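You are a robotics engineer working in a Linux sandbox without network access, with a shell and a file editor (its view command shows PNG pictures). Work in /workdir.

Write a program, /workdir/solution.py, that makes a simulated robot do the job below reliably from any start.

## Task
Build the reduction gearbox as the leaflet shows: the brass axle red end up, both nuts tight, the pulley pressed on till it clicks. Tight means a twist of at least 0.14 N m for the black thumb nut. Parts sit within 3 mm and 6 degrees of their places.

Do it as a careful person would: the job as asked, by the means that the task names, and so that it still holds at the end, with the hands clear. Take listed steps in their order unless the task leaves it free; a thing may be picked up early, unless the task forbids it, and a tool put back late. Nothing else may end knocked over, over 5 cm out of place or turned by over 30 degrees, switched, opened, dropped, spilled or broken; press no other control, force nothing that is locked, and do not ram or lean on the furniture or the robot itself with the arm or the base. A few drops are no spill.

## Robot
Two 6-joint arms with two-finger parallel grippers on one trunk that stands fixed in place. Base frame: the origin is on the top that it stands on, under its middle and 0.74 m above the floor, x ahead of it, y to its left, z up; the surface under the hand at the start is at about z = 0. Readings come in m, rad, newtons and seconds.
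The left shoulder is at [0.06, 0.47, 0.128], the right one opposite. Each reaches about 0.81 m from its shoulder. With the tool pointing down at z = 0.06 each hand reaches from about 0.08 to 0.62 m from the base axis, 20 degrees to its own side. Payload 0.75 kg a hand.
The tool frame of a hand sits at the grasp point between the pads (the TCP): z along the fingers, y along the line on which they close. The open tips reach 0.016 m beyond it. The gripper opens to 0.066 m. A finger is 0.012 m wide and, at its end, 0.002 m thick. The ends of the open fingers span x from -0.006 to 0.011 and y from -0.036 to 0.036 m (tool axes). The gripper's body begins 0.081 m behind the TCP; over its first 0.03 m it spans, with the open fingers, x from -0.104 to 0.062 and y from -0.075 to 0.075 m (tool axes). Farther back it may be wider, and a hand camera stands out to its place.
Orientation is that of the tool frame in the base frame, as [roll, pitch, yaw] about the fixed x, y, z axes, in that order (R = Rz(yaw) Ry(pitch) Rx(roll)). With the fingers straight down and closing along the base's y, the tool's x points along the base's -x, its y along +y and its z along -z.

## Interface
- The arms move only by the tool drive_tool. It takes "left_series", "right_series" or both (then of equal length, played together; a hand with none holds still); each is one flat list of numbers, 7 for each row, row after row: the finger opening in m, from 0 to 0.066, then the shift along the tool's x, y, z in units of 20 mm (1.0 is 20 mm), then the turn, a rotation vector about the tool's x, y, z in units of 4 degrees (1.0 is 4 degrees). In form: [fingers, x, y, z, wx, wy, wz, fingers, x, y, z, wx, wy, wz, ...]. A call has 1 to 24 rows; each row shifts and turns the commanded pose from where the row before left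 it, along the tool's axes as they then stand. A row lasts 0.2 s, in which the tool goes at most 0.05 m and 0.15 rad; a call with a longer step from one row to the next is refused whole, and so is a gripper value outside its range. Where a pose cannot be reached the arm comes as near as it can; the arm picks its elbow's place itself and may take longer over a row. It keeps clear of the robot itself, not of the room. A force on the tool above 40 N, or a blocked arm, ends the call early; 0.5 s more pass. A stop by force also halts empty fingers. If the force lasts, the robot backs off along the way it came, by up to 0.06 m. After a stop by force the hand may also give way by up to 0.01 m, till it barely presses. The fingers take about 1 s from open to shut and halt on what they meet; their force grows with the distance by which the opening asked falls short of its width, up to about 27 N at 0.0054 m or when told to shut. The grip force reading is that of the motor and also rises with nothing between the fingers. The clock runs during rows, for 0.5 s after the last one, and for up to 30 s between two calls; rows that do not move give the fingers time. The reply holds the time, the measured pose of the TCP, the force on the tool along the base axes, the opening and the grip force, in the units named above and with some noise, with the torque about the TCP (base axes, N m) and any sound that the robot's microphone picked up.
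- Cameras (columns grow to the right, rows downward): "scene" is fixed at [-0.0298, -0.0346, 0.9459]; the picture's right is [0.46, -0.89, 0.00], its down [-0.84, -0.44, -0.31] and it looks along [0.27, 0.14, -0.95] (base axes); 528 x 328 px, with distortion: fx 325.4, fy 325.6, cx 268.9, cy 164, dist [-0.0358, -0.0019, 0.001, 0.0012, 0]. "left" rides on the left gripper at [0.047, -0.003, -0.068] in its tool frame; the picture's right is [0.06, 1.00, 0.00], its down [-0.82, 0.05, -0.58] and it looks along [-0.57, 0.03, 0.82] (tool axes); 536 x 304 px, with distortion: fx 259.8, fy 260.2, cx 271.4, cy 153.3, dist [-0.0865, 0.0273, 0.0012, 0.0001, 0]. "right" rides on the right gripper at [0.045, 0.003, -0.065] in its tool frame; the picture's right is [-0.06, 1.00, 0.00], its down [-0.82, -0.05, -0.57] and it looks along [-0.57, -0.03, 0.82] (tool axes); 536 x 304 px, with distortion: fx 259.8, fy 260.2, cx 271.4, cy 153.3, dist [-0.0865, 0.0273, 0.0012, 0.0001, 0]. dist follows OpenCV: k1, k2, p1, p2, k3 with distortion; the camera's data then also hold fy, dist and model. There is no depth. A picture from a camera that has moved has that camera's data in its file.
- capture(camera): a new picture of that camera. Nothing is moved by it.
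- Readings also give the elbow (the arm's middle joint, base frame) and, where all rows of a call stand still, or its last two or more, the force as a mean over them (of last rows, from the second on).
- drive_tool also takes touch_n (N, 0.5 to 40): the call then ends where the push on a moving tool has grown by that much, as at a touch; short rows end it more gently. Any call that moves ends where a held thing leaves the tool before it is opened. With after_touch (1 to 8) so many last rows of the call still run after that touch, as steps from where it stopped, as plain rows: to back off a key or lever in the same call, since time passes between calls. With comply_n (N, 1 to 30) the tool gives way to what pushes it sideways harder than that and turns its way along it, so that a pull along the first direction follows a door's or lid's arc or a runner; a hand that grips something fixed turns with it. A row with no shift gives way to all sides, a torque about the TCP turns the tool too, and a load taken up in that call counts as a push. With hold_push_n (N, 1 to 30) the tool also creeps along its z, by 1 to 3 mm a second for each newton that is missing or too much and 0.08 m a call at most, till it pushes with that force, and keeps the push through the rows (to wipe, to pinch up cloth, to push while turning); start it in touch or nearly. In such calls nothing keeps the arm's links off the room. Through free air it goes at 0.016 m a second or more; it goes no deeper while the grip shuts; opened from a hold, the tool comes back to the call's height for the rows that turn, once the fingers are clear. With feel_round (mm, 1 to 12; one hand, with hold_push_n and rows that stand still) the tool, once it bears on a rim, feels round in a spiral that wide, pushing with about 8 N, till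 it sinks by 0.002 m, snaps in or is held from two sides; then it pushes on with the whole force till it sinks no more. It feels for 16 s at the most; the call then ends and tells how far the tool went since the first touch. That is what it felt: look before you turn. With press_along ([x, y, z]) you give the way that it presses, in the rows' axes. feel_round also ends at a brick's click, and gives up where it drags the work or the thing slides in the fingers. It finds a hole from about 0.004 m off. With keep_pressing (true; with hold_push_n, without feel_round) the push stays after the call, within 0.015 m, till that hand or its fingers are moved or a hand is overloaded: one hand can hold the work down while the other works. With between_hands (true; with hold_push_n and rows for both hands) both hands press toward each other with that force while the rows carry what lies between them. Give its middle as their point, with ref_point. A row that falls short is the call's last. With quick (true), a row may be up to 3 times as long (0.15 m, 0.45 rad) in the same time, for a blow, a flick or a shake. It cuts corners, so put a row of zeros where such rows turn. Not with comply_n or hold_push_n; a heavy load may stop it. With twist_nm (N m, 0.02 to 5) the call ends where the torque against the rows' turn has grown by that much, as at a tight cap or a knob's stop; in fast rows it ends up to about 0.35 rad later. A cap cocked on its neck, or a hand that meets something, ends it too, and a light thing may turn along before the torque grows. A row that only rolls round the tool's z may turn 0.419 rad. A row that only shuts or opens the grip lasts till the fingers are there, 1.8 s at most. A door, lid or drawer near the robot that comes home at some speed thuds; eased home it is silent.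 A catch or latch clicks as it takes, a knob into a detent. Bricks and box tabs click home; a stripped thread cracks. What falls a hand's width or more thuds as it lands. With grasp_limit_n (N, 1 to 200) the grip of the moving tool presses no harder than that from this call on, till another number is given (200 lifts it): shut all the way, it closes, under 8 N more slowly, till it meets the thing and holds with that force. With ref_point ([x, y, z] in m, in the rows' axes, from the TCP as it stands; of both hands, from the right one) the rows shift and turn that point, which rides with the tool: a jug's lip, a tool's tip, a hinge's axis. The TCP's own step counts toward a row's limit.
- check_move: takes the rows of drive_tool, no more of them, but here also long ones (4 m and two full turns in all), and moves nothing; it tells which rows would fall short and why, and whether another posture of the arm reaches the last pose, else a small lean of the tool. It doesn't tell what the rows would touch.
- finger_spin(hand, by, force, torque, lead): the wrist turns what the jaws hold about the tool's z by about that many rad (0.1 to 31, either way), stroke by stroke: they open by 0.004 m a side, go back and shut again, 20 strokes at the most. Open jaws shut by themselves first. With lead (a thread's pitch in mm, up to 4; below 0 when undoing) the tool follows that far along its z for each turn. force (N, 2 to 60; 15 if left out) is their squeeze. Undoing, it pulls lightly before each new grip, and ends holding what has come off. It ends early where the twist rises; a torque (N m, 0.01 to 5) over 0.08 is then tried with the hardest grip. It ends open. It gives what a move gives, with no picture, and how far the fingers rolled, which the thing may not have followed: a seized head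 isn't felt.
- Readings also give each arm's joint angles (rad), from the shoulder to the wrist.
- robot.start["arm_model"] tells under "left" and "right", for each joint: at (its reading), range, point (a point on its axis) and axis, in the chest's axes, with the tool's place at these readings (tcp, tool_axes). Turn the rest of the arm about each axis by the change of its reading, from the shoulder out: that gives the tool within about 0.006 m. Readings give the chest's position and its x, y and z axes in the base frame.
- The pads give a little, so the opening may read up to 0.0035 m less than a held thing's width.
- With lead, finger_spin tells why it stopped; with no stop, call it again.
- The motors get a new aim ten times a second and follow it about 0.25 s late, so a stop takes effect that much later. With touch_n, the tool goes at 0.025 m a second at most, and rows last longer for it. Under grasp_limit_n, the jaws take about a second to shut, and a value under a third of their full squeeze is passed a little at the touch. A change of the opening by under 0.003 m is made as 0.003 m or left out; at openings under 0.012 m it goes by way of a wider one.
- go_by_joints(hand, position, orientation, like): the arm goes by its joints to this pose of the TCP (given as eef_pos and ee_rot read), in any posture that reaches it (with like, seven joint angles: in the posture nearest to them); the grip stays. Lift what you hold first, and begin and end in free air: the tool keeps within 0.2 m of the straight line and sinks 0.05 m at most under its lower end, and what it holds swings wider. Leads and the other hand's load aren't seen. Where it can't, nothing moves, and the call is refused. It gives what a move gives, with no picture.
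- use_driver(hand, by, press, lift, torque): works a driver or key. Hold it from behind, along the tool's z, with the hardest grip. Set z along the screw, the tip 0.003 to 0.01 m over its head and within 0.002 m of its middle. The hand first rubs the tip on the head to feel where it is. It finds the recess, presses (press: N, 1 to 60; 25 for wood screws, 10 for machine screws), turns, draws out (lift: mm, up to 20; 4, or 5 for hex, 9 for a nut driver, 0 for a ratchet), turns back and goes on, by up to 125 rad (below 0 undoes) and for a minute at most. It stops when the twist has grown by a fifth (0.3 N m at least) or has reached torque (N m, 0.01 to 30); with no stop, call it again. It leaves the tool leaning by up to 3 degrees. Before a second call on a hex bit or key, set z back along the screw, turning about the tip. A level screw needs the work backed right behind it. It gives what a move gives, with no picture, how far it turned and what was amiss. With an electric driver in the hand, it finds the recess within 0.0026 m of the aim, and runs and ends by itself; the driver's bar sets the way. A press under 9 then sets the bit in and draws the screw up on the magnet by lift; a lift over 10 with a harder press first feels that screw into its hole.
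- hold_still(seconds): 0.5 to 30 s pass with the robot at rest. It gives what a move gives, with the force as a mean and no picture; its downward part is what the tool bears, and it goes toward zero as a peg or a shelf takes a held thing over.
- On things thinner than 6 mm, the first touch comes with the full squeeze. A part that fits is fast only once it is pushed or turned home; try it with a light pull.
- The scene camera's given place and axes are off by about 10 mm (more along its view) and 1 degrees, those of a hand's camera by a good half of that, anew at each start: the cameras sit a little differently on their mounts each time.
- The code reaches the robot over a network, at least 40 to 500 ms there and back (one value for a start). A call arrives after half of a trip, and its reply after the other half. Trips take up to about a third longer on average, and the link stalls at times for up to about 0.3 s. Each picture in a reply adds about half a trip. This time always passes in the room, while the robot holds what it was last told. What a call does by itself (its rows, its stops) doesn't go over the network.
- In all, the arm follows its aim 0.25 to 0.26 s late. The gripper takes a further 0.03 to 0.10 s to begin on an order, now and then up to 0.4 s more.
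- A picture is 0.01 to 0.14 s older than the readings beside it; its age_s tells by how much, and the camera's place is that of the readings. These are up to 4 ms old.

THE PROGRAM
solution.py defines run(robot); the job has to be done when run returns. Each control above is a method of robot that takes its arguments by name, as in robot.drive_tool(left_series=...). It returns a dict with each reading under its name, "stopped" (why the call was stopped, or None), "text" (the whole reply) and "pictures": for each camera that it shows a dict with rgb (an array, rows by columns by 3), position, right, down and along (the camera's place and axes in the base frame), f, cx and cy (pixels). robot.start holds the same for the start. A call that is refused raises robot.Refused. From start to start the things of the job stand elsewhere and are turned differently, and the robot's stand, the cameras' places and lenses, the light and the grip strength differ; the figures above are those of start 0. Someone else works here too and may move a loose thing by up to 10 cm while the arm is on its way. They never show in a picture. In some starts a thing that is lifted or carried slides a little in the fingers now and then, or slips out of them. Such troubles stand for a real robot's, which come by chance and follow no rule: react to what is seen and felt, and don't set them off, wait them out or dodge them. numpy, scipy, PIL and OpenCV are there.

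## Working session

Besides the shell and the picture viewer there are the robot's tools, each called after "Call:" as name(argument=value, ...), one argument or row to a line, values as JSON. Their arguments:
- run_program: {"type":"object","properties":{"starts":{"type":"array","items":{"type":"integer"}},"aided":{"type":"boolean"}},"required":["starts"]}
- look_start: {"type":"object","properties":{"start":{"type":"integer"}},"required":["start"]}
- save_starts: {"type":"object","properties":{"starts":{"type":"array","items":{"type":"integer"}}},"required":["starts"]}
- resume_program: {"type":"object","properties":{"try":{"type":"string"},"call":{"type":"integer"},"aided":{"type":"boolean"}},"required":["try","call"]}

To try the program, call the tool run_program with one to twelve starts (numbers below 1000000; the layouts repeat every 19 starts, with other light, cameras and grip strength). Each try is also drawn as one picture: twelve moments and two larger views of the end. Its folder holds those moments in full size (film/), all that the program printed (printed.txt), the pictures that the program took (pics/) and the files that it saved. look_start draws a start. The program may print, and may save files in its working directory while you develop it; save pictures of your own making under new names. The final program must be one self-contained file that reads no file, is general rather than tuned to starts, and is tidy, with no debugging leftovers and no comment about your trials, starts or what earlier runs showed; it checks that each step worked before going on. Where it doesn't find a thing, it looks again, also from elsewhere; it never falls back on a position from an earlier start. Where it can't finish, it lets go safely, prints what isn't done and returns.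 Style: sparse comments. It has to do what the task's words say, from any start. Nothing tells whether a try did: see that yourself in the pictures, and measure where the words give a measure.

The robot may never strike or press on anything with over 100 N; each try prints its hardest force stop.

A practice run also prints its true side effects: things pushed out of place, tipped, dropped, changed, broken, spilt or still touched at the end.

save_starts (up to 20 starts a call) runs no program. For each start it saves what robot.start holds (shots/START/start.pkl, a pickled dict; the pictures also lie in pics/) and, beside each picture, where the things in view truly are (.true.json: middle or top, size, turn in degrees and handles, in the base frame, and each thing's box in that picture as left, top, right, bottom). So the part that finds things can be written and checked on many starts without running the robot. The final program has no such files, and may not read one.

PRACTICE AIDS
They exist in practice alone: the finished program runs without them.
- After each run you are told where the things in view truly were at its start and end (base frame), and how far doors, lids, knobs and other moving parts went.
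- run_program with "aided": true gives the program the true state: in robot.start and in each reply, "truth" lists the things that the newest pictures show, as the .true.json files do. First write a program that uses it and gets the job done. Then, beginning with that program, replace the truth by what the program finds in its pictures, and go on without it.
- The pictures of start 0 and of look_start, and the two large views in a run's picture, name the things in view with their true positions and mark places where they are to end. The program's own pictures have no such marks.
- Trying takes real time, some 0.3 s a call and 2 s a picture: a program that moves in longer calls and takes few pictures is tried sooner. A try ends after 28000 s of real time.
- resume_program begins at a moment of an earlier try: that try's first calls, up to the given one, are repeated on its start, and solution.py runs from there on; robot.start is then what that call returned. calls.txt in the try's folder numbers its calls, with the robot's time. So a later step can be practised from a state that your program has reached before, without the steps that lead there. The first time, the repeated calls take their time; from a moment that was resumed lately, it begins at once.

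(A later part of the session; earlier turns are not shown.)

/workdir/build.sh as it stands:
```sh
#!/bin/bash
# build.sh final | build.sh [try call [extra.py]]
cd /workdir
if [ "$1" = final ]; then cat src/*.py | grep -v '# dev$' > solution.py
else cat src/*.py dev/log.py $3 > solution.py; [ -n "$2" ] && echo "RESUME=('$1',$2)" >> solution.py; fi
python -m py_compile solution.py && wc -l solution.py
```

```bash
cd /workdir && sed -n 420,740p src/g_job.py
```

```text
                raise Trouble(f'the {part.kind} is not where it was')
            part.pose = level(fit.pose, floor)
            if rise != 0 and not part.upturned and view.shows_underside(part.kind, fit.pose @ part.shape.rest):
                part.become(part.form if part.lying else 'upturned ' + part.kind, part.pose @ flat(0, 0, pi))
                raise Trouble(f'the {part.kind} is the wrong way round')
        arm.fingers(0, grasp_limit_n=200)
        trace('shut', arm.gap, arm.reply[arm.side + '_grip_force'], arm.force)  # dev
        hold = inv(view.tool) @ fit.pose
        if part.lying and abs(lean) > STEEP:
            hold = hold @ part.shape.rest
            part.become(part.kind, view.tool @ hold)
        self.take(part, hold)
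        self.move(shift(0, 0, 34) @ arm.pose(), 8)
        self.see_load(self.look())
        if 'axle' not in part.kind and abs(lean) < STEEP and (self.askew() or self.slid() > 2.5):
            self.set_down(level(part.pose, floor) @ inv(self.hold), floor)
            raise Trouble(f'the {part.kind} slid in the fingers')

    def take(self, part, hold):
        """Notes a new load, which the pads have centred and squared."""
        axis = hold[:3, 0 if part.lying else 2]
        hold = frame(rot(*np.cross(axis, axis * [1, 0, 1])) @ hold[:3, :3], hold[:3, 3] * [1, 0, 1])
        self.load, self.hold, self.taken, self.hold_support = part, hold, hold, 1.
        self.hold_spread = own_axes(spread_of(0.6, 0.25, 0.6, 0.4, 1.5, 1), hold, frame(p=hold[:3, 3])) \
            + spread_of(0, 0, 0, 0, 0, 5 if part.shape.round else 0.1)
        self.check_grip()

    def holds(self):
        return -4.5 < self.arm.gap - GRIPS[self.load.form].width < 2.5

    def check_grip(self):
        if not self.holds():
            raise Trouble(f'the {self.load.kind} is not in the fingers')

    def slid(self):
        return (self.hold - self.taken)[2, 3]

    def askew(self):
        most = radians(10 if self.load.shape.round else 25)
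        return abs(slant(self.hold) - slant(self.taken)) > most or self.hold_support < 0.33

    def see_load(self, view):
        """Measures how the part sits in the fingers, where it may have slid down or tilted."""
        self.check_grip()
        shape, holds = self.load.shape, [self.hold, self.taken][:1 + (self.hold is not self.taken)]
        fits = [view.match(shape, view.tool @ hold, (1, 1, 0), self.hold_spread) for hold in holds]
        fit = fits[-1] if fits[-1].support > fits[0].support + 0.03 else fits[0]
        if fit.support < max(0.45, 0.88 * self.hold_support):
            least, axes = fit.support + 0.1, flat(0, 0, attitude(view.tool)[0])
            for tilt in np.radians([0, -8, 8, -16, 16, -24, 24, -32, 32]):
                pose = shift(0, 0, -4) @ view.tool @ tilted(self.hold, tilt, (2, 0, TIP - 7))
                pose = view.search(shape, pose, (2, 0, 6), 1., axes=axes)
                other = view.match(shape, pose, (0.5, 0.5, 0.5), self.hold_spread * 3)
                if other.support > least:
                    fit, least = other, other.support + 0.02
        self.hold_support = fit.support
        trace('held', view.gap, fit.support, fit.seen, 'moved', (inv(view.tool) @ fit.pose - self.hold)[:3, 3], 'up', np.degrees((inv(view.tool) @ fit.pose)[:2, 2]), 'est', fit.pose[:3, 3], 'true', true_of(self.load.kind, fit.pose), view=view, fits=[(self.load.shape, fit.pose, [])])  # dev
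        if fit.support > 0.4:
            self.hold = inv(view.tool) @ fit.pose
        self.load.pose = view.tool @ self.hold

    def free_spots(self, part):
        """Places where a part can wait, the handiest first."""
        if part.kind == 'bridge plate':
            yield level(part.home, REST_HEIGHT)
        reach = part.shape.radius + 24
        patch = grid(*[np.linspace(-reach, reach, 9)] * 2, [3])
        patch = patch[norm(patch, axis=1) < reach + 1]
        handy = (part.pose[:2, 3] + 3 * np.array([250, 0])) / 4
        for x, y in sorted(grid(range(140, 411, 30), range(-180, 391, 30)), key=lambda spot: norm(spot - handy)):
            if self.room.clearance(patch + [x, y, 0], [part]) > 3:
                yield flat(x, y, heading(self.bed.pose))

    def lay_down(self, step):
        """Sets the load down where a hand can take it from to its place, and tells whether there was such a spot.

        A part that is held slantwise is let go a little short of upright, and rocks onto its foot.
        """
        arm, part, best = self.arm, self.load, (np.inf, None, 0)
        if part.upturned:
            return self.tip_over()
        angle = 0 if part.lying else slant(self.hold)
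        hold = tilted(self.hold, np.clip(angle, -0.66, 0.66) - angle, self.hold[:3, 3])
        for spot in itertools.islice(self.free_spots(part), 25):
            for pose in (spot @ flat(0, 0, turn) for turn in (YAWS[::3] if part.lying else [0])):
                cost, T = self.puts(part, hold, arm, pose, CRUISE, [0] if part.lying else YAWS)
                if cost < best[0]:
                    cost += min(self.plan(part, pose, step)[0], 50)
                    best = min(best, (cost, T, spot[2, 3]), key=lambda option: option[0])
            if best[0] < 4:
                break
        trace('=== lay down', part.form, best[0], None if best[1] is None else best[1][:3, 3])  # dev
        if best[1] is None:
            return False
        self.patience += 4
        self.set_down(*best[1:])
        return True

    def tip_over(self):
        """Sets an upturned load on its rim. A gear cannot stand so; it is turned on till it topples onto its foot."""
        part, best = self.load, (np.inf, None)
        topples = 'gear' in part.kind
        lean = slant(self.hold) + np.copysign(radians(112 if topples else 85), -slant(self.hold))
        for spot in itertools.islice(self.free_spots(part), 40):
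            poses = [frame(R, spot[:3, 3] - R @ self.hold[:3, 3]) for R in (tool_down(yaw, lean) for yaw in YAWS)]
            poses = [(0., self.lowered(T, 0)) for T in poses]
            best = min(best, self.room.best_pose(self.arm, poses, opening(part), [part], (0, 15, CRUISE)),
                       key=lambda option: option[0])
            if best[0] < 4:
                break
        trace('=== tip over', part.form, np.degrees(lean), best[0], None if best[1] is None else (best[1][:3, 3], self.arm.joints(best[1])))  # dev
        if best[1] is None:
            return False
        pose = best[1] @ self.hold
        self.set_down(best[1], 0)
        middle = apply(pose, [0, 0, part.shape.height / 2])
        part.become(part.kind if topples else 'lying ' + part.kind, flat(*middle[:2], atan2(-pose[1, 2], -pose[0, 2])))
        part.lost = topples
        return True

    def lowered(self, T, floor):
        """T at the height where the load rests on floor, or the gripper's body is just clear of it."""
        load = apply(T @ self.hold, self.load.shape.points)[:, 2].min()
        fingers, body = (apply(T, points)[:, 2].min() for points in hand_points(round(opening(self.load))))
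        return shift(0, 0, -min(load - floor, fingers, body - 10)) @ T

    def set_down(self, T, floor):
        part = self.load
        self.travel(self.raised(T, floor + 14))
        self.see_load(self.look())
        self.arm.go(shift(0, 0, -2) @ self.lowered(T, floor), 4, learn=False)
        trace('set down', (self.arm.pose() @ self.hold)[:3, 3], self.arm.force)  # dev
        part.pose = level(self.arm.pose() @ self.hold, floor)
        self.let_go(opening(part), 40)

    def let_go(self, gap, rise):
        self.load = None
        self.arm.ease()
        self.arm.fingers(gap)
        self.move(shift(0, 0, rise) @ self.arm.pose(), 10)
        self.arm.fingers(OPEN)


# ---------------------------------------------------------------- the assembly

THREAD = 6.
TIGHT = 0.215
HARDEST_PUSH = 30.


class Job(Handler):
    """Fits the parts to the bed. A part that has been let go on its place is placed, till it is seen to be home."""

    def __init__(self, robot):
        super().__init__(robot)
        self.placed, self.felt_home = None, False
        self.done = self.turned = 0

    def see_bed(self, view, spread, reach):
        bed, others = self.bed, [part for part in (self.load, self.placed) if part]
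        fit = view.match(bed.shape, bed.pose, (1, 1, 0), spread, others)
        if reach:
            other = view.match(bed.shape, bed.pose, (reach, reach, 0), spread, others)
            fit = other if other.support > fit.support + 0.05 else fit
        if reach and fit.support < 0.55 and fit.seen > 0.3:
            other = view.match(bed.shape, view.hunt(bed.shape, bed.pose, 30, others), (3, 3, 0), spread, others)
            fit = other if other.support > max(0.55, fit.support + 0.1) and other.seen > 0.3 else fit
        trace('bed', fit.support, fit.seen, untwist(inv(bed.pose) @ fit.pose) * [1, 1, 1, 57, 57, 57], 'at', fit.pose[:3, 3], 'true', true_of('bed', fit.pose), view=view, fits=[(bed.shape, fit.pose, others)])  # dev
        if fit.support < 0.4 or fit.seen < 0.12:
            return fit._replace(spread=spread)
        bed.pose = fit.pose
        return fit

    def watch_bed(self, step):
        """Makes sure where the bed is, by looks at the whole of it."""
        bed = self.bed
        for attempt in range(4):
            if attempt == 2:
                self.find(bed)
            bed.pose = level(bed.pose, 0)
            yaws = heading(bed.pose) + pi / 2 + attempt % 2 * 0.6 + YAWS[::2]
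            view = self.look_at(apply(bed.pose, [step.x / 2, 0, BED_HEIGHT]), 150, yaws, aheads=(-10,))
            if view and self.see_bed(view, self.doubt(view, bed.pose, 2), 7).support > 0.55:
                bed.pose = level(bed.pose, 0)
                return
        raise Trouble('the bed is not seen well')

    def over(self, step, z, T, aside=(0, 0), turn=0.):
        """The tool's pose, turned about like T, that holds the load upright over its place."""
        goal = self.bed.pose @ shift(step.x + aside[0], aside[1], z)
        if self.load.shape.round:
            turn += heading(inv(goal) @ T @ self.hold)
        return goal @ flat(0, 0, turn) @ inv(self.hold)

    def foot(self, step):
        """Where the load's foot is, from its place on the bed's underside."""
        return (inv(self.bed.pose) @ self.arm.pose() @ self.hold)[:3, 3] - [step.x, 0, 0]

    def beside_post(self, step, T, way):
        """A pose of the held bridge from which one of the posts is in view."""
        poses = [self.over(step, step.mouth + 20, T, way * np.array(aside))
                 for aside in ((75, 40), (75, -40), (55, 45), (55, -45), (25, 45), (25, -45), (0, 45))]
        return min(poses, key=lambda pose: self.hazard(self.arm.joints(pose)) + max(6, self.room.strain(self.arm, pose)))

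    def approach(self, step, T, watched):
        """Comes down to the mouth from look to look. The bridge would hide the bed, so it comes from the sides."""
        spread = None
        for station, z in enumerate((max(100, step.mouth + 35), step.mouth + 16, step.mouth + 6)):
            goal = self.over(step, z, T)
            if station < 2 and not self.load.shape.round:
                goal = self.beside_post(step, T, 1 - 2 * station)
            if spread is None:
                self.travel(goal)
            else:
                self.move(goal, 12)
            view = self.look()
            self.see_load(view)
            if spread is None:
                fit = self.see_bed(view, self.doubt(view, self.bed.pose, 2) * (0.25 if watched else 1), 3 if watched else 7)
            else:
                fit = self.see_bed(view, spread + own_axes(self.arm.wobble(view.q), self.bed.pose) * 0.3, 0)
            if spread is None and not watched and (fit.support < 0.55 or fit.seen < 0.2):
                self.watch_bed(step)
                return self.approach(step, T, True)
            if fit.support < 0.33 < fit.seen:
                raise Trouble('the bed is not seen where it was')
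            spread = fit.spread

    def hover(self, step, T, aside):
        """Holds the load just above the mouth, and well over the spot."""
        for _ in range(4):
            foot = self.foot(step)
            clear = 2 < foot[2] - step.mouth < 9
            trace('hover', aside, foot - [0, 0, step.mouth])  # dev
            if clear and norm(foot[:2] - aside) < 0.4:
                break
            goal = self.over(step, foot[2] if clear else step.mouth + 6, T, aside if foot[2] > step.mouth + 2 else foot)
            self.follow([self.arm.finely(goal, self.hold[:3, 3])], learn=clear)

    def bear(self, step, T, aside, z, force, wiggle=0.):
        """Lets the load bear down toward height z, while it circles and turns a little."""
        turn = wiggle * (0.08 if self.load.shape.round else 0.008)
        round_trip = [(0, 0, 0), (1, 0, 1), (0, 1, -1), (-1, 0, 1), (0, -1, -1), (1, 0, 0), (0, 0, 0)]
        poses = [self.over(step, z, T, aside + wiggle * np.array(xy), turn * way)
                 for *xy, way in (np.repeat(round_trip, 2, 0) if wiggle else round_trip[:1])]
        self.arm.press(poses, self.hold[:3, 3], force)
        trace('  bear', force, wiggle, 'to', z, self.foot(step), self.arm.force, sounds(self.arm))  # dev
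        self.check_grip()

    def sink(self, step, T, aside, goal, wiggles):
        """Lets the load sink to a height. Where it halts, each (force, size) of wiggles is tried."""
        while (z := self.foot(step)[2]) > goal:
            for force, size in [(4, 0), *wiggles]:
                self.bear(step, T, aside, min(z - 2.5, step.mouth - 1), force, size)
                if self.foot(step)[2] < max(z - 1, goal):
                    break
            else:
                return False
        return True

    def enter(self, step, T, sweep):
        """Tries the likeliest spots one after the other, till the load sinks into the mouth or takes the thread."""
        spots = grid(*[np.arange(-3, 3.1, 0.25)] * 2)
        gaps = norm(spots[:, None] - spots, axis=2)
        belief = (1 + (spots ** 2).sum(1) / 1.5) ** -2.5
        bite, wiggles = 3.5, [(4, 0.8)] if sweep else [(5, 1), (9, 1.5)]
        if not self.load.shape.round:
            bite, wiggles = 8.5, [(5, 1), (6, 1.5), (7, 2)]
        for attempt in range(8):
            aside = spots[((gaps < 0.9) @ belief).argmax()]
            if attempt:
                self.move(self.over(step, step.mouth + 7, T, self.foot(step)), 4)
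                self.see_load(self.look())
            self.hover(step, T, aside)
            if self.sink(step, T, aside, step.mouth - bite, wiggles) and not sweep:
                return (aside + self.foot(step)[:2]) / 2
            if sweep and self.start_thread(step, T, sweep):
                return aside
            belief *= 1 - 0.85 * np.exp(-(norm(spots - aside, axis=1) / 1.1) ** 4)
        raise Trouble(f'the {step.kind} did not go in')

    def lower(self, step, T, aside):
        """Leads the load down to where it is let go."""
        self.sink(step, T, aside, step.low + 1.5, [(5, 1), (7, 1.5), (9, 2), (12, 2)])
        z = self.foot(step)[2]
        if z > step.mouth - min(8, (step.mouth - step.low) / 2):
            raise Trouble(f'the {step.kind} did not go down')
        if step.low == step.seat and z > step.seat:
            self.bear(step, T, aside, z - 2, 4)

    def press_on(self, step, T, aside):
        """Presses the held pulley harder and harder, till it clicks."""
        self.sink(step, T, aside, step.seat + 3, [(5, 1), (7, 1.5)])
        for force in range(8, 50, 4):
            z = self.foot(step)[2]
            if self.clicked() or z < step.seat - 3.5 or self.arm.force[2] > HARDEST_PUSH:
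                return
            self.bear(step, T, aside, max(step.seat, z - 1), force)

    def clicked(self):
        return 'snap' in self.arm.heard or 'click' in self.arm.heard

    def push(self, step, height):
        """Pushes the placed part home with the fingertips, and feels whether it is there."""
        part, top = self.placed, step.seat + self.placed.shape.height
        point, gap = np.array([6.5, 0, TIP + 0.5]), 0 if step.kind == 'motor' or 'axle' in step.kind else 9
        yaws = YAWS if part.shape.round else heading(self.bed.pose) + np.array([0, pi])

        def at(z, R):
            return frame(R, apply(self.bed.pose, [step.x, 0, z]) - R @ point)

        def tips():
            return apply(inv(self.bed.pose) @ arm.pose(), point)[2]

        poses = [(lean / 10, at(top + 1, tool_down(yaw, radians(lean)))) for yaw in yaws for lean in (0, 10, 20, 30)]
        _, T, arm = min(((*self.room.best_pose(arm, poses, gap + 3, [part], (0, 60)), arm) for arm in self.arms),
                        key=lambda option: option[0] + 3 * (option[2] is not self.arm))
        self.felt_home = False
        if T is None:
            return
        self.use(arm)
```

```bash
cd /workdir && sed -n 740,1005p src/g_job.py; cat dev/log.py
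```

```text
        self.use(arm)
        R, hover = T[:3, :3], max(top + height, step.mouth) + 7
        self.travel(at(hover + 25, R))
        self.see_bed(view := self.look(), self.doubt(view, self.bed.pose, 1.5), 3)
        arm.fingers(gap + 6 * bool(gap))
        self.settle(at(hover, R), 1)
        self.settle(at(top + height + 6, R), 1)
        arm.fingers(gap)
        for force in (4, 8, 12, 18, 24, *range(28, 50 * (step.kind == 'pulley'), 4)):
            before = np.inf
            while top - 4 < tips() < before - 0.8:
                before = tips()
                arm.press([at(max(top - 1, before - 2.5), R)], point, force)
                trace('push', force, apply(inv(self.bed.pose) @ arm.pose(), point) - [step.x, 0, top], arm.force, sounds(arm))  # dev
            felt = tips() - top
            self.felt_home = self.clicked() if step.kind == 'pulley' else -3 < felt < 1.5 and force > 4
            if self.felt_home or felt < -4 or arm.force[2] > HARDEST_PUSH:
                break
        self.move(at(top + max(felt, 0) + 5, R), 5)
        self.let_go(gap + 6, hover - top + 20)

    # ------------------------------------------------------------ the nuts

    def roll_span(self, step):
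        """The tool's pose over a tight nut, at the start of the last joint's widest free span, and that span."""
        arm = self.arm
        q = arm.joints(frame(tool_down(0), apply(self.bed.pose, [step.x, 0, step.seat + 3.5 + TIP])))

        def free(angle):
            return self.room.risk(arm, arm.pose(np.r_[q[:5], angle]), 34, [self.load, self.placed]) < 10

        spans = [list(angles) for clear, angles in itertools.groupby(np.arange(-2.9, 2.95, 0.1), free) if clear]
        span = max(spans, key=len, default=[])
        trace('span', span[:1], span[-1:])  # dev
        if len(span) < 6:
            raise Trouble('there is no room to turn the nut')
        return arm.pose(np.r_[q[:5], span[0]]), span[0], span[-1]

    def start_thread(self, step, T, sweep):
        """Turns the nut on the stud's tip, and tries with a light pull whether the thread has taken it."""
        arm, point, start = self.arm, self.hold[:3, 3], self.foot(step)
        turns = np.linspace(0, sweep, int(sweep / 0.12) + 2)
        arm.press([self.over(step, start[2] - 1, T, start, -turn) for turn in turns], point, 3)
        turned = self.foot(step)
        trace('turned', turned, arm.force)  # dev
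        for _ in range(2):
            arm.press([self.over(step, self.foot(step)[2] + 1, T, turned, -sweep)], point, -4)
            trace('pull', self.foot(step), arm.force)  # dev
        arm.ease()
        return self.foot(step)[2] < turned[2] + 1.8

    def straddle_nut(self, step, low, seated):
        """Turns the open fingers back and centres them on the nut; for the last twist, their pads' middle."""
        arm, nut = self.arm, self.placed
        stopped = arm.reply['stopped']
        arm.fingers(32)
        if stopped:
            arm.go(shift(0, 0, 12) @ arm.pose(), 5, learn=False)
            arm.sync()
        arm.roll(low - arm.q[5])
        nut.pose[2, 3] = self.bed.pose[2, 3] + step.seat + (0 if seated else max(0, THREAD - self.turned / (2 * pi)))
        for _ in range(3):
            view = self.look()
            fit = view.match(nut.shape, nut.pose, (4, 4, 0), spread_of(2, 2, 1, 0.5, 0.5, 5))
            trace('nut', self.turned, fit.support, (inv(view.tool) @ fit.pose)[:3, 3], fit.pose[:3, 3] - nut.pose[:3, 3], 'true', true_of('thumb nut', fit.pose), view=view, fits=[(nut.shape, fit.pose, [])])  # dev
            if fit.support < 0.4:
                raise Trouble('the nut is not seen on its stud')
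            nut.pose = level(fit.pose, (nut.pose[2, 3] + fit.pose[2, 3]) / 2)
            T = frame(tool_down(attitude(arm.pose())[0]), nut.pose[:3, 3] + (3.2 + TIP) * UP) @ shift(-2 * seated, 0, 0)
            miss = norm(T[:3, 3] - arm.pose()[:3, 3])
            if miss > 1.3:
                self.settle(T, 1.3)
            if miss < 5:
                break

    def tighten(self, step, low, high):
        """Runs the nut down with a light grip, seats it slowly with a hard one, and twists it tight twice over."""
        arm, seated, met, firm, torque = self.arm, False, False, 0, TIGHT
        for _ in range(int(45 / (high - low)) + 10):
            self.straddle_nut(step, low, seated)
            free = 0 if met else min(high - low, (THREAD - 0.7) * 2 * pi - self.turned)
            arm.fingers(0, grasp_limit_n=9 if free > 0.5 else 200)
            before = arm.q[5]
            if seated:
                arm.roll(0.35, 0.025, twist_nm=torque)
            elif free > 0.5:
                arm.roll(free, twist_nm=0.08)
            else:
                arm.roll(high - low, 0.07, twist_nm=0.1)
            self.turned += max(0, arm.q[5] - before)
            stopped = 'torque' in (arm.reply['stopped'] or '') and arm.gap > 15
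            firm += seated and stopped
            torque -= 0.015 * (seated and not stopped and torque > 0.19)
            seated, met = stopped, met or stopped
            trace('stroke', arm.q[5] - before, seated, firm, arm.gap, arm.force, arm.reply[arm.side + '_moment'], sounds(arm))  # dev
            if firm == 2:
                self.felt_home = True
                self.let_go(31, 40)
                return arm.sync()
        raise Trouble('the nut did not get tight')

    # ------------------------------------------------------------ the steps

    def way_down(self, step):
        """The best (cost, tool's pose, foot's height) to let the load go at its place."""
        options = [(*self.delivers(self.load, self.hold, self.arm, step._replace(low=low)), low)
                   for low in (step.low, step.low + 4, step.low + 8) if low == step.low or low < step.mouth - 7]
        return min(options, key=lambda option: option[0] + option[2])

    def deliver(self, step, wary):
        """Brings the load to its place and lets it go there, or lays it down to be taken anew."""
        arm, part = self.arm, self.load
        stands, slantwise = 'axle' not in step.kind, abs(slant(self.hold)) > radians(42)
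        if part.form != part.kind or stands and slantwise:
            if not self.lay_down(step):
                raise Trouble(f'there is no place to lay the {part.kind} down')
            return
        if stands and (self.askew() or self.way_down(step)[0] > self.patience + 4) and self.lay_down(step):
            return
        watched = wary or slantwise or not part.shape.round
        if watched:
            self.watch_bed(step)
        self.bed.pose = level(self.bed.pose, 0)
        cost, T, low = self.way_down(step)
        trace('=== deliver', cost, low, None if T is None else arm.joints(T))  # dev
        if T is None:
            raise Trouble(f'the place of the {step.kind} is out of reach')
        sweep = 0
        if step.kind == 'thumb nut':
            T, first, last = self.roll_span(step)
            sweep = min(2.5, last - first)
        self.approach(step, T, watched)
        if stands and self.askew() and self.lay_down(step):
            return
        arm.heard = ''
        aside = self.enter(step, T, sweep)
        if sweep:
            self.place(step, False)
            self.turned = sweep
            return self.tighten(step, first, last)
        if step.kind == 'pulley':
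            self.press_on(step, T, aside)
        else:
            self.lower(step._replace(low=low), T, aside)
        self.place(step, self.clicked() if step.kind == 'pulley' else self.foot(step)[2] < step.seat + 2)
        self.let_go(GRIPS[step.kind].width + 9, step.mouth - step.seat + 25)

    def place(self, step, felt_home):
        self.load.pose = self.bed.pose @ shift(step.x, 0, step.seat)
        self.load, self.placed, self.felt_home, self.turned = None, self.load, felt_home, 0

    def inspect(self, step):
        """How far above its seat the placed part is seen, from the side."""
        part, bed, span = self.placed, self.bed, step.mouth - step.seat
        support, height = 0, 0
        for turn in (0, 0.7, -0.7):
            bed.pose = level(bed.pose, 0)
            point = apply(bed.pose, [step.x, 0, step.seat + part.shape.height])
            yaws = heading(bed.pose) + pi / 2 + turn + YAWS[::2]
            view = self.look_at(point, max(70, 125 - point[2]), yaws, 15, (-35,))
            if not view:
                continue
            part.pose = bed.pose @ shift(step.x, 0, step.seat)
            if self.see_bed(view, self.doubt(view, bed.pose, 2), 4).support < 0.4:
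                self.watch_bed(step)
                continue
            seat, spread = bed.pose @ shift(step.x, 0, step.seat), spread_of(0.5, 0.5, 1.5, 1, 1, 5 if part.shape.round else 0.3)
            fit = view.match(part.shape, seat, (0.5, 0.5, 1), spread, [bed])
            higher = view.search(part.shape, seat @ shift(0, 0, span / 2 + 2), (0, 0, span / 2), 1., [bed])
            higher = view.match(part.shape, higher, (0.5, 0.5, 1), spread, [bed])
            trace('inspect', step.kind, fit.support, fit.seen, (inv(seat) @ fit.pose)[:3, 3], 'or', higher.support, (inv(seat) @ higher.pose)[:3, 3], 'true', true_of(step.kind, seat), view=view, fits=[(part.shape, fit.pose, [bed])])  # dev
            fit = higher if higher.support > fit.support + 0.08 else fit
            support, height = max((support, height), (fit.support, (inv(seat) @ fit.pose)[2, 3]))
            if support > 0.55:
                break
        if support < 0.4:
            part.pose, part.lost, self.placed = level(part.pose, 0), True, None
            raise Trouble(f'the {step.kind} is not on its place')
        return max(height, 0)

    def finish(self, step):
        """Makes sure that the placed part is home; one that will not go there is left to be taken up again."""
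        part, height = self.placed, self.inspect(step)
        if step.kind == 'thumb nut':
            if height > 2.5 or not self.felt_home:
                T, first, last = self.roll_span(step)
                self.travel(shift(0, 0, 25) @ T)
                self.tighten(step, first, last)
                if self.inspect(step) > 3:
                    raise Trouble('the nut sticks above its seat')
        elif height > 2 or not self.felt_home:
            self.push(step, height)
            height = 0 if self.felt_home else self.inspect(step)
            if height > 2.5:
                part.pose, self.placed = level(part.pose, self.bed.pose[2, 3] + step.seat + height), None
                raise Trouble(f'the {step.kind} sticks above its seat')
        if step.kind == 'pulley' and not self.felt_home:
            raise Trouble('the pulley did not click')
        self.room.things.remove(part)
        self.bed.shape, self.placed = self.bed.shape.carrying(part.shape, step.x, step.seat), None

    def recover(self, step):
        """Brings the hand up into free air. A part that has left it may be on its place, or is to be looked for."""
        arm, part = self.arm, self.load
        if part and not self.holds():
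            foot = self.foot(step)
            if norm(foot[:2]) < 5 and foot[2] < step.mouth + 15:
                self.place(step, False)
            else:
                self.load, part.pose, part.lost = None, level(arm.pose() @ self.hold, 0), True
        if not self.load:
            arm.fingers(min(OPEN, max(arm.gap + 8, 14)))
        arm.go(self.raised(shift(0, 0, 10 * (arm.pose()[2, 3] < 180)) @ arm.pose()), 10, learn=False)
        arm.sync()
        if not self.load:
            arm.fingers(OPEN)

    def do(self, step):
        troubled, self.patience, self.room.mishaps = False, AWKWARD, []
        for attempt in range(14):
            checkpoint(self, 'step')  # dev
            try:
                if troubled:
                    self.recover(step)
                    checkpoint(self, 'recovered')  # dev
                wary, troubled = troubled and bool(self.load), False
                if not self.load and not self.placed:
                    self.fetch(step)
                if self.load:
                    self.deliver(step, wary)
                if self.placed:
                    return self.finish(step)
            except (Trouble, self.robot.Refused) as trouble:
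                print(f'{step.kind}: {trouble}')
                trace('TROUBLE', trouble, sounds(self.arm))  # dev
                self.room.mishaps.append(self.arm.pose())
                troubled = True
        raise Impasse(f'the {step.kind} could not be fitted')

    def build(self):
        for step in STEPS[self.done:]:
            self.do(step)
            self.done += 1

    def withdraw(self):
        """Lays down what the hand still holds, and takes it away from the work."""
        step = STEPS[min(self.done, len(STEPS) - 1)]
        for _ in range(3):
            try:
                self.recover(step)
                if self.load:
                    self.lay_down(step)
                return self.park()
            except (Trouble, self.robot.Refused) as trouble:
                print(trouble)


def run(robot):
    job = Job(robot)
    try:
        job.survey()
        job.build()
        print('The gearbox is built.')
    except (Impasse, Trouble, robot.Refused) as trouble:
        print(f'Stopped, as {trouble}. Not fitted:', ', '.join(step.kind for step in STEPS[job.done:]))
    job.withdraw()

import pickle as _pk, time as _tm, os as _os
np.set_printoptions(suppress=True,linewidth=250,precision=1)
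_LOG=[None,0]
def sounds(arm):
    return [l for l in arm.reply['text'].split('\n') if l and not l.startswith(('left','right','chest','clock','stops so'))] or ''
def trace(*a,view=None,fits=()):
    tag=f'[{_LOG[0].n}]' if _LOG[0] else ''
    print(tag,*[f'{x:.2f}' if isinstance(x,(float,np.floating)) else x for x in a],flush=True)
    if view is not None and _LOG[0]:
        im=cv2.resize(view.rgb,None,fx=2,fy=2,interpolation=cv2.INTER_CUBIC) if getattr(view,'im',None) is None else view.im
        for shape,pose,others in fits:
            e=view.outline(shape,pose,others)[0]
            for u in view.project(apply(inv(view.camera)@pose,e[:,:3])): cv2.circle(im,(int((u[0]+.5)*2),int((u[1]+.5)*2)),1,(255,0,255),-1)
        view.im=im; cv2.imwrite(f'v{_LOG[0].n:04d}.jpg',im[:,:,::-1])
class Logged:
    def __init__(self, robot):
        self._r=robot; self.start=robot.start; self.Refused=robot.Refused; self.last_truth=[]
        self._f=open('log.pkl','wb'); self.n=0; self.t0=_tm.time(); _LOG[0]=self
        self._put('start',{},robot.start,0)
    def _put(self,name,k,r,dt):
        q=dict(r)
        if q.get('pictures'):
            self.last_truth=q.get('truth') or []
            q['pictures']={c:dict(p,rgb=None,png=cv2.imencode('.png',p['rgb'])[1].tobytes()) for c,p in q['pictures'].items()}
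        _pk.dump((name,k,q,dt),self._f); self._f.flush()
    def __getattr__(self,name):
        def call(**k):
            if _tm.time()-self.t0>LIMIT: raise SystemExit('dev time limit')
            t=_tm.time(); r=getattr(self._r,name)(**k); self.n+=1
            self._put(name,k,r,_tm.time()-t); return r
        return call

_NAMES={'gearbox bed':'bed','pinion motor':'motor','short steel axle':'steel axle','long output axle':'brass axle','white nylon gear':'white gear','yellow nylon gear':'yellow gear','green nylon gear':'green gear','black thumb nut':'thumb nut','output pulley':'pulley'}
def true_of(kind,pose):
    c=[t for t in _LOG[0].last_truth if _NAMES.get(t['name'],t['name'])==kind]
    if not c: return None
    t=min(c,key=lambda t:norm(np.array(t['centre'][:2])*1000-pose[:2,3]))
    return f"{[round(1000*v) for v in t['centre'][:2]]} foot {t['foot_top_z'][0]*1000:.0f} tilt {t['tilt']}"
class _P(_pk.Pickler):
    def persistent_id(s,o):
        if isinstance(o,Logged): return ('robot',)
        if isinstance(o,type) and globals().get(o.__name__) is o and o.__module__==__name__: return ('cls',o.__name__)
        if isinstance(o,View): return ('view',[v is o for v in _JOB[0].views].index(True))
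        if isinstance(o,(Shape,Tipped)):
            for k,v in SHAPES.items():
                if v is o: return ('shape',k)
            for k,v in globals().items():
                if v is o: return ('cls',k)
class _U(_pk.Unpickler):
    def persistent_load(s,p): return None if p[0]=='view' else _LOG[0] if p[0]=='robot' else SHAPES[p[1]] if p[0]=='shape' else globals()[p[1]]
def sample(tag,view,kind,pose,others):
    with open('samples.pkl','ab') as f: _pk.dump((_LOG[0].n,tag,kind,pose,[(t.kind,t.pose) for t in others]),f)
def checkpoint(job,tag,**k):
    job.ck=dict(k,tag=tag); _JOB[0]=job
    if not _os.path.exists('views.pkl'):
        _pk.dump([dict(side=v.arm.side,png=cv2.imencode('.png',v.rgb)[1],**{n:getattr(v,n) for n in ('gap','q','focal','centre','lens','size')}) for v in job.views],open('views.pkl','wb'))
    with open(f'ck_{_LOG[0].n:04d}_{tag}.pkl','wb') as f: _P(f).dump(job)
_JOB=[None]
def restore_views(job,folder):
    job.views=[]
    for d in _pk.load(open(folder+'/views.pkl','rb')):
        v=View.__new__(View); v.__dict__.update(d); v.rgb=cv2.imdecode(d['png'],1); v.arm=[a for a in job.arms if a.side==d['side']][0]; v.prepare(); job.views.append(v)
LIMIT,RESUME=9000,None
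def run(robot):
    robot=Logged(robot)
    if RESUME:
        import glob
        robot.n=RESUME[1]
        job=_U(open(sorted(glob.glob(f'/workdir/runs/{RESUME[0]}/ck_{RESUME[1]:04d}_*.pkl'))[-1],'rb')).load()
        restore_views(job,f'/workdir/runs/{RESUME[0]}')
    else:
        job=Job(robot); job.survey()
    try: main(job)
    except (Trouble,Impasse) as e: trace('GAVE UP',e); job.withdraw()
    finally: print(' '*1500)
def main(job):
    job.build(); job.withdraw(); trace('ALL DONE', job.arm.reply['clock'], _tm.time()-_LOG[0].t0)
```

```bash
cd /workdir && ./build.sh 033_start29 513 && ls runs/033_start29 | grep ck_ | tail -12; ls runs/033_start32 | grep ck_ | tail -14
```

```text
2204 solution.py
ck_0577_step.pkl
ck_0579_recovered.pkl
ck_0579_step.pkl
ck_0581_recovered.pkl
ck_0581_step.pkl
ck_0583_recovered.pkl
ck_0583_step.pkl
ck_0585_recovered.pkl
ck_0585_step.pkl
ck_0587_recovered.pkl
ck_0587_step.pkl
ck_0589_recovered.pkl
ck_0295_step.pkl
ck_0335_step.pkl
ck_0379_step.pkl
ck_0423_step.pkl
ck_0465_step.pkl
ck_0489_step.pkl
ck_0534_step.pkl
ck_0550_step.pkl
ck_0554_recovered.pkl
ck_0681_step.pkl
ck_0696_step.pkl
ck_0700_recovered.pkl
ck_0732_step.pkl
ck_0840_step.pkl
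```

Call:
resume_program(
  try="033_start29",
  call=513,
  aided=true,
)

```text
start 29: the program ran to its end; ended at 1454 s after 303 calls; force stops 0; side effects: none; picture: runs/034_start29/film.png
truly, at the start (base frame, m): gearbox bed middle [0.256, -0.061, 0.041], turned 82.0 degrees; pinion motor middle [0.107, 0.164, 0.018], turned 169.0 degrees; short collar middle [0.256, 0.138, 0.005], turned -122.0 degrees; long collar middle [0.067, 0.083, 0.009], turned -16.0 degrees; white nylon gear middle [0.155, -0.149, 0.008], turned -119.0 degrees; yellow nylon gear middle [0.426, -0.035, 0.008], turned 61.0 degrees; green nylon gear middle [0.365, 0.113, 0.007], turned 79.0 degrees; bridge plate middle [0.365, -0.05, 0.015], turned -90.0 degrees; black thumb nut middle [0.137, -0.022, 0.006], turned 74.0 degrees; black thumb nut middle [0.19, 0.136, 0.006], turned -64.0 degrees; output pulley middle [0.25, -0.279, 0.007], turned -150.0 degrees; leaflet middle [0.573, -0.004, 0.133], turned -89.0 degrees; tall spacer middle [0.295, -0.385, 0.014], turned -90.0 degrees
truly, at the end (base frame, m): gearbox bed middle [0.256, -0.062, 0.041], turned 82.0 degrees; pinion motor middle [0.248, -0.117, 0.024], turned 162.0 degrees; short steel axle middle [0.252, -0.086, 0.049], turned 18.0 degrees; long output axle middle [0.261, -0.02, 0.055], turned -72.0 degrees; white nylon gear middle [0.252, -0.086, 0.042], turned -128.0 degrees; yellow nylon gear middle [0.257, -0.054, 0.051], turned 75.0 degrees; green nylon gear middle [0.261, -0.02, 0.059], turned 64.0 degrees; bridge plate middle [0.255, -0.061, 0.07], turned 82.0 degrees; black thumb nut middle [0.244, -0.145, 0.079], turned -150.0 degrees; black thumb nut middle [0.267, 0.022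, 0.079], turned 102.0 degrees; output pulley middle [0.261, -0.02, 0.084], turned -116.0 degrees; drive wheel middle [0.315, -0.51, 0.03], turned 90.0 degrees; tall spacer middle [0.295, -0.435, 0.014], turned -90.0 degrees; long battery cell middle [0.223, -0.415, 0.012], turned -90.0 degrees; yellow drive motor middle [0.195, -0.515, 0.011], turned -90.0 degrees; tall spacer middle [0.295, -0.385, 0.014], turned -90.0 degrees
[ 1.4  0.2 87.2] [-0.3  1.1 11.9] 
[795] held 32.50 0.82 0.81 moved [ 0.3  0.  -0.2] up [-3.8 -0.4] est [263.6 -14.1  95.2] true [261, -17] foot 95 tilt 1
[795] hover [-0.5  0. ] [1.  0.8 7.4]
[796] hover [-0.5  0. ] [-0.5  0.7  6.2]
[797] hover [-0.5  0. ] [-1.3 -0.3  6.2]
[798] hover [-0.5  0. ] [-0.8  0.1  6.4]
[799]   bear 4 0 to 87 [ 0.4 -0.1 84.9] [-0.7 -1.3  1.5] 
[800]   bear 4 0 to 82.39 [-0.8  0.2 79.5] [ 0.3 -0.   0.4] 
[801]   bear 8 0.00 to 78.45 [ 0.1  0.2 77.4] [-1.4 -2.3  7.4] 
[802]   bear 12 0.00 to 77 [-0.8  0.2 77.6] [-1.2 -1.5 11.9] 
[803]   bear 16 0.00 to 77 [ 0.2 -0.1 77.3] [-1.1 -1.6 15.5] 
[804]   bear 20 0.00 to 77 [-0.4  0.1 77.1] [-0.2 -0.3 18.6] 
[805]   bear 24 0.00 to 77 [-0.5 -0.4 77.2] [-0.5  0.2 19.9] ['heard: snap']
[811] bed 0.77 0.72 [-0.4 -0.5  1.  -0.4 -0.1  0.2] at [259. -59.   1.] true [256, -62] foot 0 tilt 0
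[811] inspect pulley 0.89 1.00 [ 0.1 -0.4 -0.8] or 0.89 [ 0.1 -0.3 -0.8] true [261, -20] foot 77 tilt 0
[816] ALL DONE 1453.50 1277.18
```

```bash
cd /workdir && grep -n -E 'TROUBLE|=== |held|bed |sees' runs/034_start29/printed.txt | cut -c1-200 | head -70; ./build.sh 033_start32 550
```

```text
1:[513] === plan Step(kind='bridge plate', x=0, seat=67, low=67, mouth=88) bridge plate 1.49 right lean 0.00 [ 0.9  0.7  1.2  0.   1.3 -0.6]
3:[517] sees bridge plate 0.99 0.54 [ 0.4 -0.7 -0.2  0.  -0.1 -0. ] in tool [  2.9   3.7 118.3] true [365, -50] foot 12 tilt 0
5:[520] sees bridge plate 0.95 0.59 [-0.1 -0.2 -0.5  0.  -0.2  0. ] in tool [ 3.1  2.  34.3] true [365, -50] foot 12 tilt 0
7:[522] sees bridge plate 0.93 0.61 [-0.2  0.  -0.4  0.  -0.2  0. ] in tool [ 2.8  0.2 20.9] true [365, -50] foot 12 tilt 0
9:[525] sees bridge plate 0.92 0.63 [-0.1 -0.3 -0.4  0.  -0.1 -0. ] in tool [ 2.1  0.6 17.1] true [365, -50] foot 12 tilt 0
11:[528] held 23.30 0.79 0.59 moved [-0.3  0.1  0. ] up [0.1 0.1] est [368.3 -46.9  44.7] true [366, -50] foot 45 tilt 0
12:[532] bed 0.61 0.72 [ 0.1  0.8  0.2 -0.   0.3 -0.2] at [259.4 -59.1   0.2] true [256, -61] foot 0 tilt 0
13:[532] === deliver 0.27 67 [1.1 0.4 1.5 0.  1.3 2.9]
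14:[535] held 23.30 0.75 0.60 moved [-0.1 -0.   0.1] up [0.1 0.1] est [307.9  10.6 109.9] true [305, 8] foot 110 tilt 1
15:[535] bed 0.62 0.46 [-0.1  0.5 -0.3  0.1  0.1 -0. ] at [258.9 -59.2  -0.3] true [256, -61] foot 0 tilt 0
16:[537] held 23.30 0.80 0.59 moved [ 0. -0. -0.] up [0.1 0.2] est [ 286.1 -142.3  105.6] true [282, -146] foot 105 tilt 0
17:[537] bed 0.65 0.22 [ 0.5 -0.5 -0.3  0.  -0.1  0. ] at [259.4 -58.8  -0.6] true [256, -61] foot 0 tilt 0
18:[539] held 23.30 0.80 0.60 moved [ 0.   0.  -0.1] up [0.  0.3] est [259.7 -60.3  92. ] true [256, -63] foot 91 tilt 1
19:[539] bed 0.71 0.05 [ 0.1  0.3  0.5  0.  -0.   0. ] at [259.1 -58.7  -0.1] true [256, -61] foot 0 tilt 0
32:[558] bed 0.74 0.59 [ 0.8 -0.5  0.9 -0.5 -0.2  0.1] at [260.  -58.1   0.9] true [256, -61] foot 0 tilt 0
34:[558] === plan Step(kind='thumb nut', x=-84.0, seat=73, low=78, mouth=81) thumb nut 0.11 right lean 0.00 [1.4 0.5 1.6 0.  1.1 0.1]
35:[560] sees thumb nut 0.76 1.00 [-0.7  0.5  0.5  0.1 -0.   0. ] in tool [  3.    3.1 131.4] true [137, -22] foot 0 tilt 0
37:[563] sees thumb nut 0.86 1.00 [-0.7 -0.3  0.9  0.1 -0.1  0.1] in tool [-0.6  1.4 39.8] true [137, -22] foot 0 tilt 0
39:[565] sees thumb nut 0.89 1.00 [-0.3  0.3  0.9  0.1  0.  -0. ] in tool [ 0.9  0.3 24.9] true [137, -22] foot 0 tilt 0
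41:[567] sees thumb nut 0.87 1.00 [-0.  -0.1  0.9  0.1 -0.1  0.1] in tool [ 1.3  0.4 19.5] true [137, -22] foot 0 tilt 0
43:[570] held 20.80 0.81 0.84 moved [1.  0.1 0.1] up [-0.6  0. ] est [139.5 -20.   32.6] true [138, -22] foot 32 tilt 0
44:[570] === deliver 0.30 78 [1.  0.1 1.8 0.  1.2 0.2]
46:[574] held 20.80 0.83 0.84 moved [ 0.1  0.  -0.2] up [-0.5  0. ] est [ 248.4 -140.4  114.8] true [243, -144] foot 114 tilt 0
47:[574] bed 0.56 0.23 [-0.7 -0.2  1.1 -0.6 -0.1 -0.2] at [260.2 -58.8   1.1] true [256, -61] foot 0 tilt 0
48:[576] held 20.80 0.83 0.84 moved [ 0.1  0.  -0.2] up [-0.5  0. ] est [ 248.3 -140.9   98.3] true [243, -144] foot 97 tilt 1
49:[576] bed 0.62 0.19 [ 0.  -0.3  0.2 -0.1 -0.  -0. ] at [260.5 -58.8   1.3] true [256, -61] foot 0 tilt 0
50:[578] held 20.80 0.81 0.86 moved [ 0.1 -0.  -0.1] up [-0.7 -0. ] est [ 246.5 -142.7   88.7] true [241, -146] foot 87 tilt 1
51:[578] bed 0.51 0.15 [ 0.3 -0.3  0.  -0.1 -0.1  0. ] at [260.9 -58.5   1.3] true [256, -61] foot 0 tilt 0
87:[656] bed 0.74 0.71 [-0.5  1.6  1.5 -0.6 -0.   0.5] at [259.2 -58.8   1.5] true [255, -62] foot 0 tilt 0
89:[656] === plan Step(kind='thumb nut', x=84.0, seat=73, low=78, mouth=81) thumb nut 0.21 left lean 0.00 [-1.2  0.2  2.  -0.   0.9  0.4]
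91:[659] sees thumb nut 0.90 1.00 [-0.2 -0.8 -0.2  0.1  0.   0.3] in tool [ -2.1  -1.  128.6] true [190, 136] foot 0 tilt 0
93:[662] sees thumb nut 0.83 1.00 [ 0.1 -0.2 -0.3 -0.1  0.1  0.1] in tool [-1.   1.  41.3] true [190, 136] foot 0 tilt 0
95:[664] sees thumb nut 0.72 1.00 [-0.2  0.2 -0.1  0.   0.1  0. ] in tool [-0.7  1.1 25.3] true [190, 136] foot 0 tilt 0
97:[667] sees thumb nut 0.73 1.00 [ 0.3  0.2 -0.1 -0.   0.2  0.1] in tool [-0.1  0.1 20.7] true [190, 136] foot 0 tilt 0
99:[670] held 20.60 0.81 0.76 moved [-0.2 -0.1 -0.3] up [-0.4  0. ] est [192.5 138.2  35. ] true [190, 136] foot 34 tilt 0
100:[670] === deliver 0.14 78 [-1.1  0.5  1.3 -0.   1.3 -0.2]
102:[674] held 20.60 0.87 0.76 moved [ 0.2  0.  -0.2] up [-0.5  0.1] est [271.1  23.2 116.2] true [267, 21] foot 115 tilt 0
103:[674] bed 0.62 0.29 [-0.2 -0.4  0.5 -0.2 -0.1  0.2] at [259.6 -59.    0.5] true [255, -62] foot 0 tilt 0
104:[676] held 20.60 0.89 0.78 moved [ 0.2  0.  -0.2] up [-0.8  0.1] est [271.8  23.5  98.7] true [268, 22] foot 98 tilt 1
105:[676] bed 0.60 0.28 [-0.   0.2 -0.1 -0.1  0.  -0.2] at [259.3 -59.    0.4] true [255, -62] foot 0 tilt 0
106:[678] held 20.60 0.88 0.78 moved [ 0.1 -0.  -0.2] up [-0.7  0.2] est [271.5  23.5  87.7] true [268, 22] foot 87 tilt 0
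107:[678] bed 0.62 0.25 [ 0.2  0.1  0.1 -0.1  0.  -0.1] at [259.2 -58.8   0.5] true [255, -62] foot 0 tilt 0
146:[762] bed 0.81 0.69 [-0.8 -0.8  0.7 -0.5  0.2 -0. ] at [259.9 -59.7   0.7] true [256, -62] foot 0 tilt 0
148:[762] === plan Step(kind='pulley', x=42.2, seat=77, low=77, mouth=88) pulley 0.12 right lean 0.00 [ 0.8 -0.   2.3  0.   0.8  0. ]
150:[765] sees pulley 0.93 1.00 [ 1.   0.6 -0.4 -0.1 -0.1  0.5] in tool [ -0.6  -1.2 129.9] true [250, -279] foot 0 tilt 0
152:[768] sees pulley 0.92 1.00 [-0.4  0.7 -0.6 -0.  -0.1  0.4] in tool [ 0.9 -0.3 41.6] true [250, -279] foot 0 tilt 0
154:[770] sees pulley 0.89 1.00 [ 0.1  0.  -0.8  0.  -0.1  0.1] in tool [ 3.3 -0.1 26.5] true [250, -279] foot 0 tilt 0
156:[773] sees pulley 0.88 1.00 [-0.1  0.2 -1.   0.1 -0.   0. ] in tool [ 2.8  0.2 20.8] true [250, -279] foot 0 tilt 0
158:[776] held 32.50 0.81 0.84 moved [-0.4 -0.   0.1] up [-0.1  0. ] est [ 255.4 -276.2   33.1] true [249, -279] foot 34 tilt 0
159:[776] === deliver 0.02 77 [ 1.1  0.5  1.2  0.   1.4 -0.2]
160:[780] held 32.50 0.78 0.81 moved [0.  0.  0.1] up [-0.6 -0. ] est [263.4 -19.2 124.7] true [260, -22] foot 126 tilt 0
161:[780] bed 0.74 0.17 [ 1.4  1.   0.7 -0.5  0.   0.1] at [259.1 -58.3   0.7] true [256, -62] foot 0 tilt 0
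162:[782] bed 0.69 0.97 [-1.6  0.3 -0.2 -0.1  0.3  0. ] at [258.6 -59.8  -0.2] true [256, -62] foot 0 tilt 0
163:[784] held 32.50 0.79 0.81 moved [-0.1 -0.   0. ] up [-0.5  0.1] est [264.5 -19.4 119.6] true [262, -22] foot 120 tilt 1
164:[784] bed 0.74 0.17 [ 1.5 -0.1  1.1 -0.4 -0.1  0. ] at [258.9 -58.3   1.1] true [256, -62] foot 0 tilt 0
165:[786] held 32.50 0.78 0.81 moved [ 0.2 -0.  -0.3] up [-2.4 -0.1] est [263.8 -15.9 106.2] true [261, -19] foot 107 tilt 0
166:[786] bed 0.72 0.14 [-0.1  0.1 -0.7 -0.1  0.3  0.1] at [258.7 -58.4   0.4] true [256, -62] foot 0 tilt 0
167:[788] held 32.50 0.80 0.81 moved [ 0.1  0.  -0.2] up [-2.3 -0.4] est [263.4 -15.5  93.8] true [261, -18] foot 94 tilt 2
168:[788] bed 0.74 0.17 [-0.1  0.1 -0.3  0.1  0.1 -0.4] at [258.6 -58.5   0.1] true [256, -62] foot 0 tilt 0
175:[795] held 32.50 0.82 0.81 moved [ 0.3  0.  -0.2] up [-3.8 -0.4] est [263.6 -14.1  95.2] true [261, -17] foot 95 tilt 1
187:[811] bed 0.77 0.72 [-0.4 -0.5  1.  -0.4 -0.1  0.2] at [259. -59.   1.] true [256, -62] foot 0 tilt 0
2204 solution.py
```

Call:
resume_program(
  try="033_start32",
  call=550,
  aided=true,
)

```text
start 32: the program ran to its end; ended at 1541 s after 422 calls; force stops 0; side effects: none; picture: runs/035_start32/film.png
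truly, at the start (base frame, m): gearbox bed middle [0.313, -0.004, 0.041], turned 108.0 degrees; pinion motor middle [0.223, 0.011, 0.018], turned 90.0 degrees; white nylon gear middle [0.483, -0.21, 0.008], turned -115.0 degrees; yellow nylon gear middle [0.111, 0.096, 0.008], turned 43.0 degrees; green nylon gear middle [0.422, 0.217, 0.007], turned -156.0 degrees; bridge plate middle [0.415, 0.0, 0.015], turned -90.0 degrees; black thumb nut middle [0.263, 0.188, 0.006], turned 110.0 degrees; black thumb nut middle [0.143, -0.022, 0.006], turned 47.0 degrees; output pulley middle [0.253, -0.175, 0.007], turned 114.0 degrees; drive wheel middle [0.365, -0.46, 0.03], turned 90.0 degrees; brass thumb nut middle [0.41, -0.39, 0.008], turned -90.0 degrees; tall spacer middle [0.345, -0.385, 0.014], turned -90.0 degrees; robot chassis middle [0.31, -0.61, 0.042], turned -90.0 degrees; brass thumb nut middle [0.41, -0.334, 0.008], turned -90.0 degrees; tall spacer middle [0.345, -0.335, 0.014], turned -90.0 degrees; yellow drive motor middle [0.245, -0.465, 0.011], turned -90.0 degrees
truly, at the end (base frame, m): gearbox bed middle [0.313, -0.004, 0.041], turned 109.0 degrees; pinion motor middle [0.331, -0.056, 0.024], turned -54.0 degrees; short steel axle middle [0.321, -0.027, 0.049], turned -97.0 degrees; long output axle middle [0.3, 0.036, 0.055], turned -105.0 degrees; white nylon gear middle [0.322, -0.027, 0.042], turned 3.0 degrees; yellow nylon gear middle [0.311, 0.004, 0.051], turned 64.0 degrees; green nylon gear middle [0.3, 0.036, 0.059], turned 178.0 degrees; bridge plate middle [0.314, -0.004, 0.07], turned 109.0 degrees; black thumb nut middle [0.286, 0.076, 0.079], turned 40.0 degrees; black thumb nut middle [0.341, -0.083, 0.079], turned 19.0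 degrees; output pulley middle [0.3, 0.036, 0.084], turned 121.0 degrees; yellow drive motor middle [0.245, -0.465, 0.011], turned -90.0 degrees; drive wheel middle [0.365, -0.46, 0.03], turned 90.0 degrees; long battery cell middle [0.273, -0.365, 0.012], turned -90.0 degrees; robot chassis middle [0.31, -0.61, 0.042], turned -90.0 degrees; long battery cell middle [0.227, -0.365, 0.012], turned -90.0 degrees
 up [-15.3  -0. ] est [303.3  40.6  93.6] true [300, 36] foot 94 tilt 2
[950] bed 0.69 0.23 [-0.1  0.5  0.3  0.1  0.1 -0.1] at [316.8   0.7   0.4] true [313, -4] foot 0 tilt 0
[950] hover [0. 0.] [-0.3 -0.2  5.1]
[951] hover [0. 0.] [0.3 1.8 5.3]
[952] hover [0. 0.] [ 1.2 -0.5  5.9]
[953] hover [0. 0.] [-0.8 -0.5  5.3]
[955]   bear 4 0 to 87 [-0.3 -0.2 83. ] [ 0.2 -0.   0.8] 
[956]   bear 4 0 to 80.52 [ 0.3 -0.6 77.2] [0.1 0.4 2.1] 
[957]   bear 8 0.00 to 77 [ 0.5 -0.8 76.9] [ 0.1 -0.3  7.8] 
[958]   bear 12 0.00 to 77 [ 0.4 -0.7 76.8] [ 0.1  1.  11.1] 
[959]   bear 16 0.00 to 77 [ 0.3 -0.2 76.7] [-0.3 -0.7 14.7] 
[960]   bear 20 0.00 to 77 [-0.2 -0.6 76.5] [-0.8 -1.3 17.3] 
[961]   bear 24 0.00 to 77 [-0.2 -0.3 75.5] [-0.3 -0.2 19.6] ['heard: snap']
[967] bed 0.80 0.72 [-0.2  0.4  0.7  0.  -0.  -0.3] at [316.5   0.3   0.7] true [313, -4] foot 0 tilt 0
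[967] inspect pulley 0.87 1.00 [-0.2 -0.2 -1.2] or 0.86 [-0.3 -0.  -1. ] true [300, 36] foot 77 tilt 0
[972] ALL DONE 1541.20 1241.22
```

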